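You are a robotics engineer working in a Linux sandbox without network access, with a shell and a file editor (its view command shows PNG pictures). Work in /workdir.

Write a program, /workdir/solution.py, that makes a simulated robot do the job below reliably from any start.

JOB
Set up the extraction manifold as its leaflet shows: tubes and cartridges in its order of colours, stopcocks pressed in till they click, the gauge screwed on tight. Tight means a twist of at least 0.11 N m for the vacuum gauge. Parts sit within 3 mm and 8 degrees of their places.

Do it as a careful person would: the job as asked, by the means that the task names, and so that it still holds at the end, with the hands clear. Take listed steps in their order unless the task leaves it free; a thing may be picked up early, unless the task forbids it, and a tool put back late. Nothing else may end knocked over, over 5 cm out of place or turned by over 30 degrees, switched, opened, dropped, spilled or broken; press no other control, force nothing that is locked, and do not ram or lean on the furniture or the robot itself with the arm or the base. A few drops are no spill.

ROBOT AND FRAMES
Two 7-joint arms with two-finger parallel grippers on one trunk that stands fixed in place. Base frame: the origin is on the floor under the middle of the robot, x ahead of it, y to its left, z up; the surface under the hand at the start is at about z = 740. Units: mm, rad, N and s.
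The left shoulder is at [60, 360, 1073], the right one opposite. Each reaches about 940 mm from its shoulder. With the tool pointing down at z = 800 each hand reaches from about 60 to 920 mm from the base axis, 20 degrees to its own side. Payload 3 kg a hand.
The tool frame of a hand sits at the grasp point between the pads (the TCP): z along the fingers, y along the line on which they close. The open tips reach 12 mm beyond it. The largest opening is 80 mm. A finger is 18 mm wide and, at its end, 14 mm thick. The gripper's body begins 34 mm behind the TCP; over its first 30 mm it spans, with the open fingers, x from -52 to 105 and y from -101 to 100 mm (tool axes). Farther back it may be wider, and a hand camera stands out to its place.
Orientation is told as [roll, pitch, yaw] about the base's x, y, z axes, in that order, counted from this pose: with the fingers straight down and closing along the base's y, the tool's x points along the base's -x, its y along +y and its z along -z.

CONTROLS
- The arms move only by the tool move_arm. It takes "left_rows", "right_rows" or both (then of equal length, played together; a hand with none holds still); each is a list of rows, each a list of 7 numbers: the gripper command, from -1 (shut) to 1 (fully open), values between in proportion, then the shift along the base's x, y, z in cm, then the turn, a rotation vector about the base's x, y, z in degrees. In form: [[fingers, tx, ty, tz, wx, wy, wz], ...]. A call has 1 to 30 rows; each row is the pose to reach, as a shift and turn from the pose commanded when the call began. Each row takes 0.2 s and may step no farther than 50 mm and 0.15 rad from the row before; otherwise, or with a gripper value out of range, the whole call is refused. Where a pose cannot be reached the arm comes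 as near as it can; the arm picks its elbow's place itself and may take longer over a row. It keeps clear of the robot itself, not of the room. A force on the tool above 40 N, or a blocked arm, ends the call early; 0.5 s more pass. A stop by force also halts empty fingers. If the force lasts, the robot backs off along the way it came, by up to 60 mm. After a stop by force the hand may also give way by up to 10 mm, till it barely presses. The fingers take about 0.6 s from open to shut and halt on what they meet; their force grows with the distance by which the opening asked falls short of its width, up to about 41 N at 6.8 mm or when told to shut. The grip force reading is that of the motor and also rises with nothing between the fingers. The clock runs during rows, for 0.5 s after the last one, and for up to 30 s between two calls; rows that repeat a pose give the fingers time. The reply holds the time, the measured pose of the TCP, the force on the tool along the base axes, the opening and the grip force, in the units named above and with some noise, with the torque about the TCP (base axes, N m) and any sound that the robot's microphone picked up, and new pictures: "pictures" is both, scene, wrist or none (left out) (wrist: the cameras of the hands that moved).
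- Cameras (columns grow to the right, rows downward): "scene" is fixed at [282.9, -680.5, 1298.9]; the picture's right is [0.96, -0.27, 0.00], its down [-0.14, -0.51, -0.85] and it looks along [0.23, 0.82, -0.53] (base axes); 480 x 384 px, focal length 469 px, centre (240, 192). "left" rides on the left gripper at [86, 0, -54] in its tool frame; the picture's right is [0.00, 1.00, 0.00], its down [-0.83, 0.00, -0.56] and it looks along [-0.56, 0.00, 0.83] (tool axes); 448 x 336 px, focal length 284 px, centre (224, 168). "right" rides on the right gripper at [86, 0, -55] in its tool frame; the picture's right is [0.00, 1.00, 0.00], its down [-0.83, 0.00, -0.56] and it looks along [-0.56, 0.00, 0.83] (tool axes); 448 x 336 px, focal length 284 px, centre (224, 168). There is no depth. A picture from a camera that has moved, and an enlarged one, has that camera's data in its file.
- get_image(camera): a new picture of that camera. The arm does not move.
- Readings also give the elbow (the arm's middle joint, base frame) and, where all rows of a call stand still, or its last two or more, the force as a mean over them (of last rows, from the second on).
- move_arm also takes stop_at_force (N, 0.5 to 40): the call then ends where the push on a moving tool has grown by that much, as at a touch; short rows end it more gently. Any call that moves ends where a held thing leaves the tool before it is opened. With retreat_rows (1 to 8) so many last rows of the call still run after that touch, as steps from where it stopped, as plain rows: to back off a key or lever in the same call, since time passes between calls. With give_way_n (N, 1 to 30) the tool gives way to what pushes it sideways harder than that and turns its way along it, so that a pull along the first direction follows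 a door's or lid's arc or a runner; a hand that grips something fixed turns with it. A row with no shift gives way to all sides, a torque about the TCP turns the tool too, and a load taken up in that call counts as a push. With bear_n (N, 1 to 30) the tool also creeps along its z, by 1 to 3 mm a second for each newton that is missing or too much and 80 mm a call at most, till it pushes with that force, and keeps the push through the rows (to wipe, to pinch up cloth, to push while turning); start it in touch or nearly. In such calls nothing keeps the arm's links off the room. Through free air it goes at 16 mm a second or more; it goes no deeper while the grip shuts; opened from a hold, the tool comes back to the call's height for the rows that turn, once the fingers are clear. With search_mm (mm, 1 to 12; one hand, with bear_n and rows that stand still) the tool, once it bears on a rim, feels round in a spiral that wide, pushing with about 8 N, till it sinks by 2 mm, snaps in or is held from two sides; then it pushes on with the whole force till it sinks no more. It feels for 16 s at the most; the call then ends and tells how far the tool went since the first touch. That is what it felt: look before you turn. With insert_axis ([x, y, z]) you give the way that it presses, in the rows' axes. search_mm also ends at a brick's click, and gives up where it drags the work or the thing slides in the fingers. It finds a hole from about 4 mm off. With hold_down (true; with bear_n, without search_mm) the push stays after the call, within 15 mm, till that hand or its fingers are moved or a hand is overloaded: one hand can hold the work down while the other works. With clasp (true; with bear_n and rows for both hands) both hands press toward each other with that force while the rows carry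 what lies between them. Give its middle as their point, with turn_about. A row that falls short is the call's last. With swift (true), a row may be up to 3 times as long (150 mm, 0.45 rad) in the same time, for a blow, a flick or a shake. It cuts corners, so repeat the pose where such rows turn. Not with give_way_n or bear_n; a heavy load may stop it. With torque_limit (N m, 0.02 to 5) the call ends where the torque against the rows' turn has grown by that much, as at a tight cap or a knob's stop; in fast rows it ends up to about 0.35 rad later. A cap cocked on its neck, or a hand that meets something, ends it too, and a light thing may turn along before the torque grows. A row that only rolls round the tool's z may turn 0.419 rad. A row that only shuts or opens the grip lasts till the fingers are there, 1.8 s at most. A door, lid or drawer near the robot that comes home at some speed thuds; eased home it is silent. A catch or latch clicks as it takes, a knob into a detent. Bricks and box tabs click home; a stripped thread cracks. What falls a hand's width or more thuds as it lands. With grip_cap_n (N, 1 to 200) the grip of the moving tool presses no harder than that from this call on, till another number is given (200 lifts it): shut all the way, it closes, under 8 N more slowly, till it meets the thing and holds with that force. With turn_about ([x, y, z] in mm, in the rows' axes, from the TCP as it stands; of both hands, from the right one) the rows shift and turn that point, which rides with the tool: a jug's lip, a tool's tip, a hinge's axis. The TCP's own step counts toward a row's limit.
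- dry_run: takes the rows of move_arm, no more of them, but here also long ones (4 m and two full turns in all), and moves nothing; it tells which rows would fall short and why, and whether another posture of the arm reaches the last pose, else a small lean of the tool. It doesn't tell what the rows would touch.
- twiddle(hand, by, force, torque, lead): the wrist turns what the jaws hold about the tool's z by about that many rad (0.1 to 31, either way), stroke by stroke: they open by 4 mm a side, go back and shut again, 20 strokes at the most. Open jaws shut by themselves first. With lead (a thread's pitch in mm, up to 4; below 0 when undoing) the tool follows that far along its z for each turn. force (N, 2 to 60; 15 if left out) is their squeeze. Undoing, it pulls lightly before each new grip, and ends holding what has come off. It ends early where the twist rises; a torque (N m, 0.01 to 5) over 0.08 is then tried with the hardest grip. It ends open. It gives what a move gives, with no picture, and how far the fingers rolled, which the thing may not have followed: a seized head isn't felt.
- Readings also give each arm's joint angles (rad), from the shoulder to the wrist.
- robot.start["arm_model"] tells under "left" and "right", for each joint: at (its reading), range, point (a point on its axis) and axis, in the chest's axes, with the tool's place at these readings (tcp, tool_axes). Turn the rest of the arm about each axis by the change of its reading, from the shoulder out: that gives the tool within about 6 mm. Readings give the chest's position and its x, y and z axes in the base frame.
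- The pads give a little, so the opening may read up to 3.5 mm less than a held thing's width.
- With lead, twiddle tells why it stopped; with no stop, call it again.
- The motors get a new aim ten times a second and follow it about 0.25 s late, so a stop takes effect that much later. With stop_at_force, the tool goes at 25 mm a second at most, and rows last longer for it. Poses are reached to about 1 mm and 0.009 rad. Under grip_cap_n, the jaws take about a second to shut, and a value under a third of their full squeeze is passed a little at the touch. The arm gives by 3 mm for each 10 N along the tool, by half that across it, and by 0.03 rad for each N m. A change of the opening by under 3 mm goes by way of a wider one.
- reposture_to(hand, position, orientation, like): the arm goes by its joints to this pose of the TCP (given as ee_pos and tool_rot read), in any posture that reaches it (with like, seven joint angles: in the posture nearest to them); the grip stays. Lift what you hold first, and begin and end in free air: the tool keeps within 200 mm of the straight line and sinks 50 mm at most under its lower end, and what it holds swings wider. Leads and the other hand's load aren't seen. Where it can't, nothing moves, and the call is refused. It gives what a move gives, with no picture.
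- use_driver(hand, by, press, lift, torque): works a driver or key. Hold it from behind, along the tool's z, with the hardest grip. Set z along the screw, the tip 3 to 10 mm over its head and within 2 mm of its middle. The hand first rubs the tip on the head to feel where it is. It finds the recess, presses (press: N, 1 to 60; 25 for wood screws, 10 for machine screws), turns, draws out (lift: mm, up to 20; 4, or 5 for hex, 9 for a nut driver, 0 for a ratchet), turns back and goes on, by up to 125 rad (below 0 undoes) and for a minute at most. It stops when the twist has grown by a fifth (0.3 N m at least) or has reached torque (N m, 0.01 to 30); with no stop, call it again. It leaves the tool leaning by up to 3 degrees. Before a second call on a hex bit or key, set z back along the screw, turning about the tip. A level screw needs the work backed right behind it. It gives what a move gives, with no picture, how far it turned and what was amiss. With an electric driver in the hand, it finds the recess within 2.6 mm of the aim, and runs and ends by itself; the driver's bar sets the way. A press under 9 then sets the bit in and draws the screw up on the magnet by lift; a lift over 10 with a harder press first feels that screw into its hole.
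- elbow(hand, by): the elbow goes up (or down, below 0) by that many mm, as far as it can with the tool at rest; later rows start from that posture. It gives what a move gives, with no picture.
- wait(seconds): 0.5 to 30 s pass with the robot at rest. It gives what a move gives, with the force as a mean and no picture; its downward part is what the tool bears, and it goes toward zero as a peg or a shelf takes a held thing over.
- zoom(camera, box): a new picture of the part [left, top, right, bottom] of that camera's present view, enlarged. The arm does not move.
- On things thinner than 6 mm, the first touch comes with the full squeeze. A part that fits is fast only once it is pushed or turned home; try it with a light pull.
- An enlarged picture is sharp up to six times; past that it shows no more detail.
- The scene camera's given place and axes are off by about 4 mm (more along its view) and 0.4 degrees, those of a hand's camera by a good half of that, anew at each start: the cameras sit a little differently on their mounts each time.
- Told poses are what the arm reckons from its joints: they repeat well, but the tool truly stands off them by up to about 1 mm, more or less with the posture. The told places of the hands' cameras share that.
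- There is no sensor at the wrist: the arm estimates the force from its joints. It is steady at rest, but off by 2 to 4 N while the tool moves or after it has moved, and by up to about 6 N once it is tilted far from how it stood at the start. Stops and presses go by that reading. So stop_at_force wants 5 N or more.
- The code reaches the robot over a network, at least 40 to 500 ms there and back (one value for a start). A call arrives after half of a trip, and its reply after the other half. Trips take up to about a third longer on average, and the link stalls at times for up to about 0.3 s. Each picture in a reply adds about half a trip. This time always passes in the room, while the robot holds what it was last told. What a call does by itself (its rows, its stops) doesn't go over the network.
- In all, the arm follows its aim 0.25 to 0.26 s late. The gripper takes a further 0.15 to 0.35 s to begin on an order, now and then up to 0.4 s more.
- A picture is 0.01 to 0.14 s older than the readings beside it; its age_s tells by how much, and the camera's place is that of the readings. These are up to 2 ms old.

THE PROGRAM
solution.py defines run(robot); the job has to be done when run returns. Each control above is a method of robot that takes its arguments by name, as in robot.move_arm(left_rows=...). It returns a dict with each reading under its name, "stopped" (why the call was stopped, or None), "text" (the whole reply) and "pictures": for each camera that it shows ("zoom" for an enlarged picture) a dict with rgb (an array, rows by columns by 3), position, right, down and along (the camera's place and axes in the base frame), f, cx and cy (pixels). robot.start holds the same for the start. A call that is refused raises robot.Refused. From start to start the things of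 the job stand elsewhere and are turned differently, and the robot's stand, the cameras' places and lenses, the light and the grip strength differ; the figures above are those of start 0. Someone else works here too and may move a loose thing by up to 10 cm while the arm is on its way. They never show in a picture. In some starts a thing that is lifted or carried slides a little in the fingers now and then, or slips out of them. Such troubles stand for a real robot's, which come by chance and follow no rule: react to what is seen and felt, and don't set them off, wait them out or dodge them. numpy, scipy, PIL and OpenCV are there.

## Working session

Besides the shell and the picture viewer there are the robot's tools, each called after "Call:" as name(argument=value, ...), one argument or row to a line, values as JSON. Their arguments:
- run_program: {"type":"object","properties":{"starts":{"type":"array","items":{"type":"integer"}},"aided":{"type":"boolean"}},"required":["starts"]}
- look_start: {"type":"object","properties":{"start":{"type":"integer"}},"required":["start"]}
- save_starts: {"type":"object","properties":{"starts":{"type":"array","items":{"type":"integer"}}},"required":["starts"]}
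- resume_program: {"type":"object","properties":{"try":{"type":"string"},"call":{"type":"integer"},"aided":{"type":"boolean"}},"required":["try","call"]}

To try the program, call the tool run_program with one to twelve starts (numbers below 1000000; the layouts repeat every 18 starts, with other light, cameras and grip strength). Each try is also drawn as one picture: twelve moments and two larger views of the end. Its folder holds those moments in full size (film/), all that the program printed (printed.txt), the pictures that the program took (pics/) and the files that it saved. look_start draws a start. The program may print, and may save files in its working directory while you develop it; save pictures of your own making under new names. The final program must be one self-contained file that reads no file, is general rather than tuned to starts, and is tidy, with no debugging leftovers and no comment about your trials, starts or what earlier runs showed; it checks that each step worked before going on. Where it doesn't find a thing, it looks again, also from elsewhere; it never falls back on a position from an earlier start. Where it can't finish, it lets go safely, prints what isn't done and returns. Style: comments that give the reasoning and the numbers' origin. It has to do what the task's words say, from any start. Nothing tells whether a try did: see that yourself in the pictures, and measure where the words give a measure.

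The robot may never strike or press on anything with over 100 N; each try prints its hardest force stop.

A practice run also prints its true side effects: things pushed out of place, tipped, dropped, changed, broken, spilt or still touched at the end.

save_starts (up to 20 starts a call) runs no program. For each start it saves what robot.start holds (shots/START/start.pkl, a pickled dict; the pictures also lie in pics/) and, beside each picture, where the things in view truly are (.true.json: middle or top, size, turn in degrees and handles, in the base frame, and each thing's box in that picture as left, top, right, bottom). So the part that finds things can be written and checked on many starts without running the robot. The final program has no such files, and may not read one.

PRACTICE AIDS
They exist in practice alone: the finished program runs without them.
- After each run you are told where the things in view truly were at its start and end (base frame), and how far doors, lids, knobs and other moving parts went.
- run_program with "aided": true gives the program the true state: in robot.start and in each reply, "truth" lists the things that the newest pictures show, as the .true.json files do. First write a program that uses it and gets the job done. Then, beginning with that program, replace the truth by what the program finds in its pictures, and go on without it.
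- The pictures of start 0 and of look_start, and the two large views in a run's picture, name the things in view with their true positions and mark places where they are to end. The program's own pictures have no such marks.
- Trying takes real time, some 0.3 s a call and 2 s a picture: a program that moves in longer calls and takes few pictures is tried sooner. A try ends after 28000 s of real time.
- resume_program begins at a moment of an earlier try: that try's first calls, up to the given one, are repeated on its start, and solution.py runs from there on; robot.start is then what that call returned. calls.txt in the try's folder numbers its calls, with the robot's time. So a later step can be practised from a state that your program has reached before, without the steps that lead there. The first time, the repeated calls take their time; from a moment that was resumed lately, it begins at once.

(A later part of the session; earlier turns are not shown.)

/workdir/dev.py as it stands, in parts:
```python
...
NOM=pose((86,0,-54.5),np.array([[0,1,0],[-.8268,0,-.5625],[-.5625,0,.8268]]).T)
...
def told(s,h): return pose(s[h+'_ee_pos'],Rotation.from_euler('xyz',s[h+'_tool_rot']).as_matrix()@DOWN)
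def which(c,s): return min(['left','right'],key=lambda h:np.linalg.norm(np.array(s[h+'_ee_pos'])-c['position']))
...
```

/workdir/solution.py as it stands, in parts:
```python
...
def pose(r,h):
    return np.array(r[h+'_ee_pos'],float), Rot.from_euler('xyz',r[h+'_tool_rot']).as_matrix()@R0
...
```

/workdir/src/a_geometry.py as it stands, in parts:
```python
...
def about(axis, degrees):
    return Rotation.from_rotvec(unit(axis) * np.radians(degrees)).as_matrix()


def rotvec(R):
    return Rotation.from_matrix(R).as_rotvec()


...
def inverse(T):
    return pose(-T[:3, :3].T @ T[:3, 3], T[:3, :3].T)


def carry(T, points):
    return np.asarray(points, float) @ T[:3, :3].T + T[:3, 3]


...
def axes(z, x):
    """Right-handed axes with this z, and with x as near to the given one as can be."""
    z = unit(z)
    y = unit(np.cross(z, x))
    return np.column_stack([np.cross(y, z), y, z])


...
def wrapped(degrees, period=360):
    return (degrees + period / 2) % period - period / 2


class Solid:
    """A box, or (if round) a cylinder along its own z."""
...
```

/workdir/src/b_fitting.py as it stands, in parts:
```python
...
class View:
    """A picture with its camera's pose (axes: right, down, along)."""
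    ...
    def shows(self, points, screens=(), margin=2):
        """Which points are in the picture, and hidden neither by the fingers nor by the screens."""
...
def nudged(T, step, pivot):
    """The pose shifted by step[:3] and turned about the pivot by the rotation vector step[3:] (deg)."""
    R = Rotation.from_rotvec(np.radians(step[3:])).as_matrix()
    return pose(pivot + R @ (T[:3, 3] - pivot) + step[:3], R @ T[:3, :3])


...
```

View /workdir/tmp/a.png

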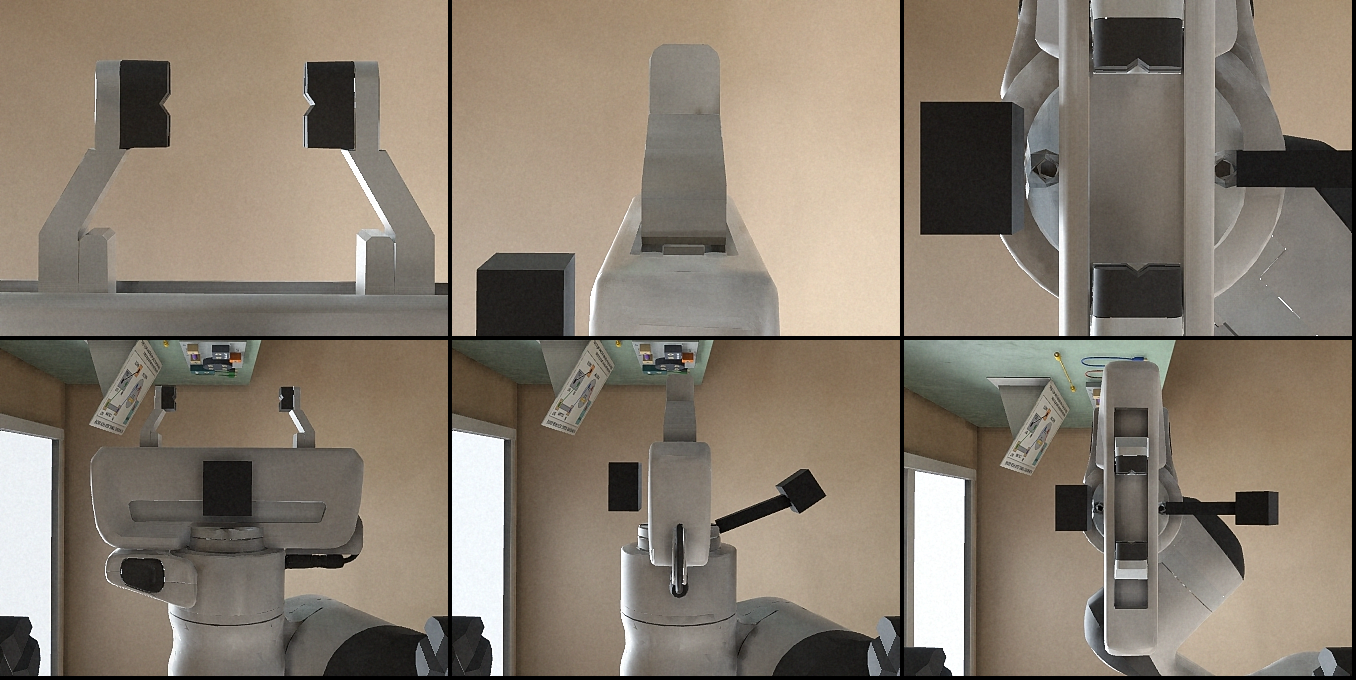

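```bash
cd /workdir; cat > src/d_arm.py <<'E'


# --------------------------------------------------------------------------------------------------
# An arm: its hand's bulk, its reach, its moves and its camera
# --------------------------------------------------------------------------------------------------

# The hand camera in the tool frame, as told; its axes are right, down and along.
MOUNT = pose((86, 0, -54.5), axes((-0.5625, 0, 0.8268), Y))
POSTURE = np.array([0.3, 0.0, 0.0, 2.0, 0.0, 1.2, 0.0])        # elbow up, all joints far from their ends


def fingers(gap):
    """Pad, slanted shank and root of both fingers, in the tool frame."""
    solids = []
    for side in (-1, 1):
        for x, inner, outer, z in ((9, 0, 15, (-5.5, 12.2)), (10, 7, 21, (-15, -5.5)), (10.5, 10, 26.5, (-34, -15))):
            solids.append(box((-x, x), (side * (gap / 2 + inner), side * (gap / 2 + outer)), z))
    return solids


# The rest of the hand, measured in pictures that one hand took of the other.
HAND = [box((-19, 19), (-102, 102), (-60, -34)), box((-32, 32), (-104, 104), (-112, -60)),     # body
        box((-53, -30), (-18, 18), (-82, -44)),                                                 # side box
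        Solid(pose((95.5, 0, -66.5), MOUNT[:3, :3]), (12.5, 14, 12.5)),                         # camera
        rod((30, 0, -95), (85, 0, -72), 8),                                                     # its stalk
        rod((0, 0, -110), (0, 0, -170), 46), rod((0, 0, -135), (-66, 66, -135), 26),            # flange, grip
        rod((0, 0, -170), (0, 0, -280), 62)]                                                    # wrist


class Arm:
    def __init__(self, robot, name):
        self.robot, self.name, self.side = robot, name, 1 if name == 'left' else -1
        model = robot.start['arm_model'][name]
        chest = pose(robot.start['chest position'], np.transpose(robot.start['chest axes']))
        self.model_joints, self.limits = np.array(model['at']), np.array(model['range'])
        self.pivots, self.hinges = carry(chest, model['point']), np.array(model['axis']) @ chest[:3, :3].T
        self.model_tool = chest @ pose(model['tcp'], np.transpose(model['tool_axes']))
        self.mount, self.white = MOUNT, np.full(3, 210.0)
        self.opening = 80.0
        self.note(robot.start)

    def note(self, reply):
        self.reply = reply
        turn = Rotation.from_euler('xyz', reply[self.name + '_tool_rot']).as_matrix()
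        self.tool = pose(reply[self.name + '_ee_pos'], turn @ DOWN)
        self.joints = np.array(reply[self.name + '_joint angles'])
        self.gap, self.force = reply[self.name + '_finger_gap'], np.array(reply[self.name + '_contact_force'])
        return reply

    def kinematics(self, joints):
        """Tool poses and Jacobians for rows of joint angles."""
        T = np.tile(np.eye(4), (len(joints), 1, 1))
        hinges, pivots = [], []
        for k in range(7):
            hinges.append(T[:, :3, :3] @ self.hinges[k])
            pivots.append(T[:, :3, :3] @ self.pivots[k] + T[:, :3, 3])
            step = np.tile(np.eye(4), (len(joints), 1, 1))
            step[:, :3, :3] = Rotation.from_rotvec(
                np.outer(joints[:, k] - self.model_joints[k], self.hinges[k])).as_matrix()
            step[:, :3, 3] = self.pivots[k] - step[:, :3, :3] @ self.pivots[k]
            T = T @ step
        T = T @ self.model_tool
        hinges, levers = np.stack(hinges, 2), T[:, :3, 3:] - np.stack(pivots, 2)
        return T, np.concatenate([np.cross(hinges, levers, axis=1), 300 * hinges], 1)

    def solve(self, goals, seed=POSTURE):
        """Joint angles for these tool poses, and how far each set stays from the joints' ends (rad).

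        Damped least squares, with a radian counted as 300 mm. Where a pose is out of reach the
        margin is negative. The last joint turns freely and is brought into its range at the end.
        """
        goals = np.asarray(goals)
        joints = np.broadcast_to(seed, (len(goals), 7)).copy()
        low, high = self.limits[:6].T
        for k in range(40):
            T, J = self.kinematics(joints)
            turn = Rotation.from_matrix(goals[:, :3, :3] @ T[:, :3, :3].transpose(0, 2, 1)).as_rotvec()
            miss = np.concatenate([goals[:, :3, 3] - T[:, :3, 3], 300 * turn], 1)
            ease = np.zeros_like(joints)
            if k < 30:
                ease[:, :6] = (np.maximum(low + 0.5 - joints[:, :6], 0) - np.maximum(joints[:, :6] - high + 0.5, 0)) / 2
                ease[:, 2] -= 0.1 * joints[:, 2]
            rest = miss - np.einsum('nij,nj->ni', J, ease)
            push = np.linalg.solve(J @ J.transpose(0, 2, 1) + 20.0 ** 2 * np.eye(6), rest[..., None])
            step = ease + (J.transpose(0, 2, 1) @ push)[..., 0]
            joints += step / np.maximum(np.abs(step[:, :6]).max(1, keepdims=True) / 0.3, 1)
            joints[:, :6] = np.clip(joints[:, :6], low, high)
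        middle = self.limits[6].mean()
        joints[:, 6] = middle + wrapped(joints[:, 6] - middle, 2 * np.pi)
        margin = np.minimum(joints - self.limits[:, 0], self.limits[:, 1] - joints).min(1)
        return joints, np.where(np.linalg.norm(miss, axis=1) < 1, margin, -1.0)

    def rows(self, poses):
        """Rows to these poses, counted from where the tool stands."""
        return [[self.opening / 40 - 1, *(T[:3, 3] - self.tool[:3, 3]) / 10,
                 *np.degrees(rotvec(T[:3, :3] @ self.tool[:3, :3].T))] for T in poses]

    def move(self, *goals, step=45.0, opening=None, hold=0, **options):
        """Straight moves through the goals. Returns why the arm was stopped, or None."""
        if opening is not None:
            self.opening = opening
        poses, last = [], self.tool
        for goal in goals:
            shift, turn = goal[:3, 3] - last[:3, 3], rotvec(goal[:3, :3] @ last[:3, :3].T)
            count = int(max(np.linalg.norm(shift) / step, np.linalg.norm(turn) / 0.135)) + 1
            poses += [nudged(last, np.r_[shift, np.degrees(turn)] * k / count, last[:3, 3])
                      for k in range(1, count + 1)]
            last = goal
        poses += [last] * hold
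        # 23 rows turn by less than half a turn, which keeps the rotation vectors unambiguous.
        for k in range(0, len(poses), 23):
            self.note(self.robot.move_arm(**{self.name + '_rows': self.rows(poses[k:k + 23])}, **options))
            if self.reply['stopped']:
                return self.reply['stopped']
        return None

    def view(self, picture):
        return View(picture, self.tool @ self.mount, self.white, [s.at(self.tool) for s in fingers(self.gap)])

    def look(self, points=None):
        """A picture from this hand, enlarged to the points if there are any."""
        size, f = np.array([448.0, 336.0]), 283.5
        low, high = np.zeros(2), size
        if points is not None:
            seen = carry(inverse(self.tool @ self.mount), points)
            pixels = size / 2 + f * seen[:, :2] / np.maximum(seen[:, 2:], 1)
            half = size / 2 * np.clip((np.ptp(pixels, axis=0) / size).max(), 1 / 6, 1)     # sharp up to six times
            middle = np.clip((pixels.max(0) + pixels.min(0)) / 2, half, size - half)
            low, high = middle - half, middle + half
        return self.zoom([*low, *high])

    def zoom(self, box_):
        return self.view(self.robot.zoom(camera=self.name, box=[float(b) for b in box_])['pictures']['zoom'])
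E
cat > build.sh <<'E'
#!/bin/bash
# build.sh [experiment.py]: concatenates the modules (and an experiment) into solution.py
cd /workdir
if [ -n "$1" ]; then cat src/*.py devlog.py "$1" > solution.py; else cat src/*.py > solution.py; fi
python -c "import ast;ast.parse(open('solution.py').read())" && wc -l solution.py
E
chmod +x build.sh
cat > devlog.py <<'E'


# ---- development only ----
import pickle as _pickle
np.set_printoptions(suppress=True, precision=2, linewidth=200)
def keep(name, *things): _pickle.dump(things, open(name + '.pkl', 'wb'))
def vdump(v): return dict(rgb=v.rgb, f=v.f, cx=v.centre[0], cy=v.centre[1], camera=v.camera, screens=[(s.T, s.half, s.round) for s in v.screens])
def extra(r): return [l for l in r['text'].split('\n') if l and not l.startswith(('left', 'right', 'chest', 'time'))]
def say(a, what=''):
    print(f"[{a.reply.get('time')}] {what} {a.name} p{a.tool[:3,3].round(1)} z{a.tool[:3,2].round(2)} F{a.force} gap {a.gap} gf {a.reply[a.name+'_grasp_force']} stop {a.reply['stopped']} {extra(a.reply)}")
E
cat > tmp/t1.py <<'E'
import sys; sys.path.insert(0,'/workdir')
from dev import *
class R: pass
for run,i in [('006_start6',6),('007_start1',1)]:
    r=R(); r.start=pickle.load(open(f'shots/{i}/start.pkl','rb'))
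    A={h:Arm(r,h) for h in ['left','right']}
    seen=set()
    for f in sorted(glob.glob(f'runs/{run}/*.pkl'))[::2]:
        c,s=pickle.load(open(f,'rb'))
        if s is None or s['time'] in seen: continue
        seen.add(s['time']); h=which(c,s); a=A[h]; q=np.array(s[h+'_joint angles'])
        T=told(s,h); F=a.kinematics(q[None])[0][0]
        t=time.time(); j,m=a.solve([T]); t=time.time()-t
        print(h,(F-T)[:3,3].round(1),q,j[0],m.round(2),round(t,3))
t=time.time(); a.solve([T]*300); print(time.time()-t)
print(MOUNT-NOM)
E
python tmp/t1.py
```

```text
left [0.1 0.1 0.1] [ 1.45 -1.24 -1.78  2.02 -0.79  1.16 -1.52] [-0.35  0.41 -0.14  2.04  0.6   1.05 -2.45] [1.] 0.012
left [0.5 0.5 0.4] [ 0.04  0.28 -0.    1.86  0.02  1.6   0.03] [ 0.06  0.28 -0.03  1.86  0.03  1.6   0.02] [1.18] 0.017
left [-0.4  0.6 -0.8] [0.12 0.33 0.07 2.18 0.09 1.23 0.13] [ 0.2   0.32 -0.01  2.18  0.12  1.23  0.11] [0.86] 0.012
left [-0.1  0.2 -0.4] [ 0.58 -0.29 -0.82  2.89 -2.22  0.1   1.93] [-0.3  -0.31  0.32  3.04 -0.26 -0.33  0.3 ] [-1.] 0.011
right [ 0.1  0.7 -0.7] [0.23 0.61 0.09 1.47 0.13 1.64 0.29] [0.3  0.6  0.   1.47 0.17 1.65 0.26] [1.13] 0.011
right [ 0.1  0.9 -0. ] [ 0.79  0.01 -0.24  2.63 -1.42  0.27  1.9 ] [ 0.37  0.01  0.18  2.63 -1.42  0.27  1.9 ] [0.17] 0.012
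right [ 0.4 -0.7 -0.6] [ 1.76 -0.98 -1.9   2.17 -0.57  0.81 -1.39] [-0.1   0.34 -0.06  2.16  0.73  0.88 -2.27] [0.88] 0.011
left [0.2 0.8 0.2] [0.29 0.82 0.16 0.86 0.14 2.01 0.46] [0.37 0.81 0.01 0.86 0.22 2.02 0.41] [0.75] 0.015
left [0.7 0.2 0.3] [ 0.98 -0.08 -0.33  2.68 -1.29  0.35  1.84] [ 0.4  -0.08  0.25  2.69 -1.24  0.31  1.82] [0.26] 0.013
right [ 0.6 -0.4  0.4] [0.34 0.93 0.13 1.04 0.14 1.71 0.43] [0.41 0.93 0.02 1.04 0.22 1.72 0.39] [0.8] 0.014
left [0.1 0.1 0.7] [ 0.59 -0.1  -0.1   2.26 -0.48  0.56  0.84] [ 0.45 -0.09  0.04  2.26 -0.46  0.55  0.83] [0.77] 0.013
left [-0.1  0.2 -0.3] [-0.22  0.91 -0.35  1.04  0.88  1.64 -2.2 ] [-0.39  0.88 -0.04  1.06  0.66  1.55 -2.13] [0.85] 0.013
right [0.3 0.1 0.1] [ 2.1  -1.3  -1.76  1.44 -0.58  1.23 -1.39] [-0.18  0.67 -0.02  1.43  0.73  1.29 -2.06] [1.06] 0.017
left [-0.1  0.5 -0.1] [ 0.15 -0.38 -0.08  2.67 -0.04  0.85  0.11] [ 0.11 -0.38 -0.03  2.67 -0.01  0.86  0.09] [0.37] 0.012
left [-0.1  0.5 -0.1] [ 0.15 -0.38 -0.08  2.67 -0.04  0.85  0.11] [ 0.11 -0.38 -0.03  2.67 -0.01  0.86  0.09] [0.37] 0.012
left [1.1 1.4 0.3] [ 0.42  0.12  0.31  2.3  -0.06  0.73  1.56] [ 0.68  0.12  0.06  2.3  -0.01  0.72  1.53] [0.55] 0.012
left [ 0.4  0.3 -0. ] [ 0.89  0.2   0.12  2.11 -0.45  0.96  2.07] [ 0.88  0.19  0.13  2.12 -0.45  0.96  2.07] [0.01] 0.011
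left [ 0.2  1.1 -0.8] [0.46 0.43 0.06 1.75 0.23 1.43 0.43] [0.48 0.43 0.03 1.75 0.24 1.43 0.42] [1.29] 0.012
left [-0.3  0.5 -0.2] [ 0.63  0.06  0.04  2.37 -0.    0.71 -0.11] [ 0.63  0.06  0.04  2.37 -0.    0.71 -0.11] [0.66] 0.012
left [ 0.4 -0.  -0. ] [ 0.73 -0.36  0.02  2.91  0.07  0.24 -0.1 ] [ 0.67 -0.36  0.11  2.91  0.16  0.25 -0.16] [0.13] 0.013
left [-0.2  0.6 -0.3] [ 0.96  0.44 -0.11  1.74 -0.29  1.38 -0.6 ] [ 0.81  0.44  0.06  1.74 -0.36  1.4  -0.56] [1.29] 0.011
left [0.9 0.1 1. ] [ 0.76  0.15 -0.1   2.25  0.03  0.74 -1.72] [ 0.61  0.16  0.04  2.25 -0.01  0.74 -1.69] [0.79] 0.012
left [-0.4  0.2  0.3] [ 0.72  0.12 -0.08  2.3   0.02  0.72 -2.52] [ 0.59  0.12  0.04  2.3  -0.01  0.72 -2.5 ] [0.74] 0.012
right [ 0.   0.6 -0.1] [ 0.15 -0.38 -0.08  2.67 -0.04  0.86  0.11] [ 0.11 -0.38 -0.03  2.67 -0.01  0.86  0.09] [0.37] 0.011
right [ 0.   0.6 -0.1] [ 0.15 -0.38 -0.08  2.67 -0.04  0.86  0.11] [ 0.11 -0.38 -0.03  2.67 -0.01  0.86  0.09] [0.37] 0.012
right [-0.3  0.6  0.1] [ 0.51  0.22  0.3   2.17 -0.1   0.76  1.66] [ 0.74  0.21  0.06  2.18 -0.02  0.76  1.61] [0.47] 0.012
right [ 0.4  0.4 -0.2] [ 1.4   0.18 -0.34  2.15 -0.34  0.95  2.07] [ 0.93  0.17  0.15  2.14 -0.44  0.98  2.14] [-0.06] 0.015
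right [ 0.1  0.5 -0.3] [ 0.84  0.61 -0.27  1.49  0.43  1.54  0.46] [0.59 0.59 0.04 1.5  0.28 1.5  0.55] [1.14] 0.012
right [-0.4  0.8 -0.1] [ 1.07  0.15 -0.29  2.26  0.07  0.74 -0.06] [ 0.72  0.15  0.06  2.26 -0.01  0.73 -0.  ] [0.78] 0.011
right [ 0.2  0.2 -0.1] [ 0.99 -0.25 -0.34  2.79 -0.16  0.24  0.01] [ 0.64 -0.24  0.07  2.79  0.15  0.24 -0.22] [0.24] 0.012
right [ 0.3  0.4 -0.4] [ 1.34  0.55 -0.46  1.63 -0.09  1.42 -0.65] [ 0.89  0.51  0.07  1.63 -0.32  1.46 -0.49] [1.22] 0.011
right [ 0.6 -0.2  0.4] [ 1.31  0.21 -0.59  2.22  0.17  0.76 -1.76] [ 0.67  0.17  0.05  2.22 -0.01  0.75 -1.63] [0.82] 0.012
right [-0.1 -0.   0.1] [ 1.16  0.31 -0.4   2.05  0.17  0.81 -2.5 ] [ 0.71  0.29  0.06  2.06 -0.02  0.8  -2.37] [0.98] 0.018
0.0834190845489502
[[ 0. -0.  0.  0.]
 [ 0.  0.  0.  0.]
 [ 0.  0.  0.  0.]
 [ 0.  0.  0.  0.]]
```

```bash
cd /workdir; cat > x5.py <<'E'
import time as _t
def run(robot):
    L,Rr=Arm(robot,'left'),Arm(robot,'right')
    log={'start':robot.start,'views':{},'truth':{}}
    def truth(r):
        for t in r.get('truth') or []: log['truth'][(t['name'],tuple(t['centre']))]=t
    truth(robot.start)
    def shot(a,name,pts=None,box_=None):
        if box_ is not None: v=a.zoom(box_)
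        elif pts is None:
            r=robot.get_image(camera=a.name); truth(r); v=a.view(r['pictures'][a.name])
        else: v=a.look(pts)
        d=vdump(v); d.update(hand=a.name,tool=a.tool,gap=a.gap); log['views'][name]=d
        return v
    def aim(a,eye,way,rolls=range(0,360,30)):
        C=[pose(eye,axes(way,about(Z,r)@Y))@inverse(MOUNT) for r in rolls]
        j,m=a.solve(C)
        cost=np.abs(j-a.joints).max(1)+10*np.maximum(.3-m,0)
        k=cost.argmin(); T=C[k]
        t0=a.reply['time']
        rot=Rotation.from_matrix(T[:3,:3]@DOWN).as_euler('xyz')
        try:
            a.note(robot.reposture_to(hand=a.name,position=T[:3,3].tolist(),orientation=rot.tolist(),like=j[k].tolist()))
            print(a.name,'rep',round(a.reply['time']-t0,1),'dq',cost[k].round(2),'err',(a.tool-T)[:3,3].round(1),(a.joints-j[k]).round(2),extra(a.reply),file=open('log.txt','a'))
        except robot.Refused as e:
            print('refused',e); a.move(T)
    aim(L,(520,280,1260),-Z,[0]); Rr.note(L.reply)
    aim(Rr,(520,-200,1260),-Z,[0]); L.note(Rr.reply)
    shot(L,'overL'); shot(Rr,'overR')
    tank=[t for t in log['truth'].values() if 'tank' in t['name']][0]
    kit=np.array([tank['centre'][0],tank['centre'][1]+29,746.]); log['kit']=kit
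    for a in (L,Rr):
        a.move(a.tool,opening=40,hold=3); shot(a,'fing'+a.name,box_=[112,168,336,336]); a.move(a.tool,opening=80,hold=2)
    L.note(Rr.reply)
    aim(Rr,kit+(-60,-300,430),-Z); vA=shot(Rr,'A')
    done=set()
    def closeups(a,v,pre,test):
        for k,t in log['truth'].items():
            c=np.array(t['centre'])
            if k not in done and any(n in t['name'] for n in('cartr','stopc','gauge')) and test(c-kit) and v.shows([c],margin=15)[0]:
                done.add(k); r=25 if 'cartr' not in t['name'] else 50
                shot(a,f'{pre}_{len(done)}',c+r*np.array([[1,1,0],[-1,-1,0],[1,-1,0],[-1,1,0]]))
    closeups(Rr,vA,'A',lambda c:c[1]<-120 or (c[0]<-44 and c[1]<0))
    aim(Rr,(350,-420,1200),(.56,0,-.83),[0]); L.note(Rr.reply)
    aim(L,kit+(60,40,400),-Z); vB=shot(L,'B')
    closeups(L,vB,'B',lambda c:True)
    aim(L,kit+(-130,60,400),(.7,-.1,-.6),[0]); v=shot(L,'leaf')
    shot(L,'leafz',box_=[84,126,364,336])
    keep('log',log)
E
./build.sh x5.py
```

```text
553 solution.py
```

Call:
run_program(
  starts=[2,6,8],
  aided=true,
)

```text
start 2: the program ran to its end; ended at 22 s after 26 calls; force stops 0; side effects: none; picture: runs/009_start2/film.png
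truly, at the start (base frame, mm): tube carrier middle [460.0, 338.0, 802.0], turned -90.0 degrees; manifold lid middle [585.0, 338.0, 767.0], turned -90.0 degrees; collection tube middle [610.0, -174.0, 796.0], turned -90.0 degrees; extraction cartridge middle [479.0, 115.0, 755.0], turned 156.0 degrees; collection tube middle [610.0, -90.0, 796.0], turned -90.0 degrees; extraction cartridge middle [356.0, -124.0, 757.0], turned -152.0 degrees; collection tube middle [610.0, -216.0, 796.0], turned -90.0 degrees; extraction cartridge middle [462.0, 217.0, 755.0], turned 84.0 degrees; collection tube middle [610.0, -132.0, 796.0], turned -90.0 degrees; extraction cartridge middle [626.0, 1.0, 755.0], turned -22.0 degrees; stopcock middle [319.0, 15.0, 746.0], turned 24.0 degrees; stopcock middle [627.0, 73.0, 752.0], turned -125.0 degrees; stopcock middle [443.0, -293.0, 746.0], turned -169.0 degrees; stopcock middle [364.0, -204.0, 752.0], turned -11.0 degrees; vacuum gauge middle [335.0, 186.0, 756.0], turned 13.0 degrees; manifold tank middle [550.0, 79.0, 812.0], turned -90.0 degrees
truly, at the end (base frame, mm): tube carrier middle [460.0, 338.0, 802.0], turned -90.0 degrees; manifold lid middle [585.0, 338.0, 767.0], turned -90.0 degrees; collection tube middle [610.0, -174.0, 796.0], turned -90.0 degrees; extraction cartridge middle [479.0, 115.0, 755.0], turned 156.0 degrees; collection tube middle [610.0, -90.0, 796.0], turned -90.0 degrees; extraction cartridge middle [356.0, -124.0, 757.0], turned -152.0 degrees; collection tube middle [610.0, -216.0, 796.0], turned -90.0 degrees; extraction cartridge middle [462.0, 217.0, 755.0], turned 84.0 degrees; collection tube middle [610.0, -132.0, 796.0], turned -90.0 degrees; extraction cartridge middle [626.0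, 1.0, 755.0], turned -22.0 degrees; stopcock middle [319.0, 15.0, 746.0], turned 24.0 degrees; stopcock middle [627.0, 73.0, 752.0], turned -125.0 degrees; stopcock middle [443.0, -293.0, 746.0], turned -169.0 degrees; stopcock middle [364.0, -204.0, 752.0], turned -11.0 degrees; vacuum gauge middle [335.0, 186.0, 756.0], turned 13.0 degrees; manifold tank middle [550.0, 79.0, 812.0], turned -90.0 degrees

start 6: the program ran to its end; ended at 23 s after 27 calls; force stops 0; side effects: none; picture: runs/009_start6/film.png
truly, at the start (base frame, mm): tube carrier middle [510.0, 338.0, 802.0], turned -90.0 degrees; manifold lid middle [635.0, 338.0, 767.0], turned -90.0 degrees; collection tube middle [660.0, -174.0, 796.0], turned -90.0 degrees; extraction cartridge middle [454.0, -51.0, 755.0], turned 1.0 degrees; collection tube middle [660.0, -90.0, 796.0], turned -90.0 degrees; extraction cartridge middle [509.0, -157.0, 755.0], turned 21.0 degrees; collection tube middle [660.0, -216.0, 796.0], turned -90.0 degrees; extraction cartridge middle [477.0, 204.0, 755.0], turned -143.0 degrees; collection tube middle [660.0, -132.0, 796.0], turned -90.0 degrees; extraction cartridge middle [450.0, 111.0, 755.0], turned 29.0 degrees; stopcock middle [557.0, -268.0, 746.0], turned 81.0 degrees; stopcock middle [606.0, -102.0, 752.0], turned 9.0 degrees; stopcock middle [681.0, 57.0, 752.0], turned 91.0 degrees; stopcock middle [695.0, -196.0, 752.0], turned 172.0 degrees; vacuum gauge middle [440.0, 260.0, 762.0], turned -9.0 degrees; manifold tank middle [600.0, 79.0, 812.0], turned -90.0 degrees
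truly, at the end (base frame, mm): tube carrier middle [510.0, 338.0, 802.0], turned -90.0 degrees; manifold lid middle [635.0, 338.0, 767.0], turned -90.0 degrees; collection tube middle [660.0, -174.0, 796.0], turned -90.0 degrees; extraction cartridge middle [454.0, -51.0, 755.0], turned 1.0 degrees; collection tube middle [660.0, -90.0, 796.0], turned -90.0 degrees; extraction cartridge middle [509.0, -157.0, 755.0], turned 21.0 degrees; collection tube middle [660.0, -216.0, 796.0], turned -90.0 degrees; extraction cartridge middle [477.0, 204.0, 755.0], turned -143.0 degrees; collection tube middle [660.0, -132.0, 796.0], turned -90.0 degrees; extraction cartridge middle [450.0, 111.0, 755.0], turned 29.0 degrees; stopcock middle [557.0, -268.0, 746.0], turned 81.0 degrees; stopcock middle [606.0, -102.0, 752.0], turned 9.0 degrees; stopcock middle [681.0, 57.0, 752.0], turned 91.0 degrees; vacuum gauge middle [440.0, 260.0, 762.0], turned -9.0 degrees; manifold tank middle [600.0, 79.0, 812.0], turned -90.0 degrees; manifold kit tray middle [555.0, 100.0, 758.0], turned -90.0 degrees

start 8: the program ran to its end; ended at 25 s after 27 calls; force stops 0; side effects: none; picture: runs/009_start8/film.png
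truly, at the start (base frame, mm): tube carrier middle [526.0, 298.0, 802.0], turned 112.0 degrees; manifold lid middle [685.0, 288.0, 767.0], turned -90.0 degrees; collection tube middle [710.0, -224.0, 796.0], turned -90.0 degrees; extraction cartridge middle [580.0, -113.0, 755.0], turned 164.0 degrees; collection tube middle [710.0, -140.0, 796.0], turned -90.0 degrees; extraction cartridge middle [575.0, -25.0, 755.0], turned -49.0 degrees; collection tube middle [710.0, -266.0, 796.0], turned -90.0 degrees; extraction cartridge middle [738.0, 98.0, 756.0], turned 108.0 degrees; collection tube middle [710.0, -182.0, 796.0], turned -90.0 degrees; extraction cartridge middle [781.0, -187.0, 755.0], turned 63.0 degrees; stopcock middle [735.0, -54.0, 752.0], turned 174.0 degrees; stopcock middle [742.0, -208.0, 752.0], turned -69.0 degrees; stopcock middle [532.0, 16.0, 752.0], turned -41.0 degrees; stopcock middle [783.0, -223.0, 746.0], turned -164.0 degrees; vacuum gauge middle [540.0, 80.0, 762.0], turned -116.0 degrees; manifold tank middle [650.0, 29.0, 812.0], turned -90.0 degrees
truly, at the end (base frame, mm): tube carrier middle [526.0, 298.0, 802.0], turned 112.0 degrees; manifold lid middle [685.0, 288.0, 767.0], turned -90.0 degrees; collection tube middle [710.0, -224.0, 796.0], turned -90.0 degrees; extraction cartridge middle [580.0, -113.0, 755.0], turned 164.0 degrees; collection tube middle [710.0, -140.0, 796.0], turned -90.0 degrees; extraction cartridge middle [575.0, -25.0, 755.0], turned -49.0 degrees; collection tube middle [710.0, -266.0, 796.0], turned -90.0 degrees; extraction cartridge middle [738.0, 98.0, 756.0], turned 108.0 degrees; collection tube middle [710.0, -182.0, 796.0], turned -90.0 degrees; extraction cartridge middle [781.0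, -187.0, 755.0], turned 63.0 degrees; stopcock middle [735.0, -54.0, 752.0], turned 174.0 degrees; stopcock middle [742.0, -208.0, 752.0], turned -69.0 degrees; stopcock middle [532.0, 16.0, 752.0], turned -41.0 degrees; stopcock middle [783.0, -223.0, 746.0], turned -164.0 degrees; vacuum gauge middle [540.0, 80.0, 762.0], turned -116.0 degrees; manifold tank middle [650.0, 29.0, 812.0], turned -90.0 degrees
```

```bash
cd /workdir; ls runs; cat runs/009*/log.txt; ls -la --time-style=full-iso runs/009* runs/010* runs/011* | grep -E "log.pkl|solution|film.png"
```

```text
002_start1
003_start4
004_start4
005_start6
006_start6
007_start1
008_start6
009_start2
009_start6
009_start8
left rep 2.0 dq 0.94 err [-0.1 -0.4 -0.1] [-0.07 -0.    0.08  0.01 -0.01 -0.01  0.01] []
right rep 2.5 dq 1.05 err [ 0.5 -0.6  0.2] [-0.01 -0.    0.02 -0.   -0.01 -0.    0.  ] []
right rep 1.3 dq 0.33 err [0.3 0.  0.1] [-0.02  0.    0.03 -0.   -0.    0.    0.01] []
right rep 2.5 dq 0.78 err [-0.5 -0.9  0.4] [ 0.01 -0.   -0.01  0.   -0.01 -0.    0.  ] []
left rep 2.3 dq 0.48 err [-0.2  0.   0.1] [-0.03 -0.    0.05  0.01 -0.02 -0.01  0.01] []
left rep 4.2 dq 1.35 err [ 0.3 -0.5  0.1] [-0.02  0.    0.01 -0.    0.01  0.   -0.  ] []
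left rep 1.9 dq 0.81 err [-0.2  0.  -0.3] [-0.05 -0.    0.06  0.01 -0.01 -0.    0.01] []
right rep 2.0 dq 0.85 err [-0.6 -0.1  0. ] [-0.05 -0.    0.06  0.   -0.02 -0.01  0.01] []
right rep 1.0 dq 0.17 err [-0.3  0.1 -0.1] [-0.01  0.    0.01 -0.   -0.    0.    0.  ] []
right rep 3.5 dq 0.94 err [-0.3  0.3 -0.4] [ 0. -0. -0.  0.  0. -0. -0.] []
left rep 1.8 dq 0.57 err [ 0.5 -0.4 -0.2] [-0.03  0.    0.05 -0.   -0.03 -0.    0.02] []
left rep 3.7 dq 1.24 err [-0.2  0.3 -0.2] [-0.06 -0.    0.06  0.    0.02 -0.   -0.02] []
left rep 1.9 dq 0.81 err [-0.  -0.1 -0.1] [ 0.01 -0.   -0.01  0.    0.01 -0.   -0.  ] []
right rep 2.3 dq 1.04 err [ 0.2 -0.4  0.5] [-0.02 -0.01  0.02  0.   -0.01 -0.01  0.  ] []
right rep 1.3 dq 0.23 err [ 0.3 -0.2 -0.2] [-0.    0.01  0.   -0.01 -0.    0.01  0.  ] []
right rep 4.7 dq 1.18 err [-0.4  0.3 -0.2] [ 0.01  0.   -0.01 -0.   -0.    0.    0.  ] []
left rep 2.2 dq 1.0 err [ 0.2 -0.1  0.1] [ 0.02  0.   -0.03 -0.    0.01  0.01 -0.  ] []
left rep 3.4 dq 0.84 err [-0.4 -0.1  0.2] [-0.03 -0.    0.03  0.01 -0.   -0.    0.  ] []
-rw-r--r--  1 agent agent  993909 1970-01-01 00:00:00.000000000 +0000 film.png
-rw-r--r--  1 agent agent 8718696 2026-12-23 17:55:55.953919406 +0000 log.pkl
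-rw-r--r--  1 agent agent   27142 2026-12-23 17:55:22.510891921 +0000 solution.py
-rw-r--r--  1 agent agent 1066922 1970-01-01 00:00:00.000000000 +0000 film.png
-rw-r--r--  1 agent agent 9171707 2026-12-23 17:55:55.549919389 +0000 log.pkl
-rw-r--r--  1 agent agent   27142 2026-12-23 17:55:21.000239801 +0000 solution.py
-rw-r--r--  1 agent agent  952826 1970-01-01 00:00:00.000000000 +0000 film.png
-rw-r--r--  1 agent agent 9171706 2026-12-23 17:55:58.670829135 +0000 log.pkl
-rw-r--r--  1 agent agent   27142 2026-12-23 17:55:22.593346510 +0000 solution.pyls: cannot access 'runs/010*': No such file or directory
ls: cannot access 'runs/011*': No such file or directory
```

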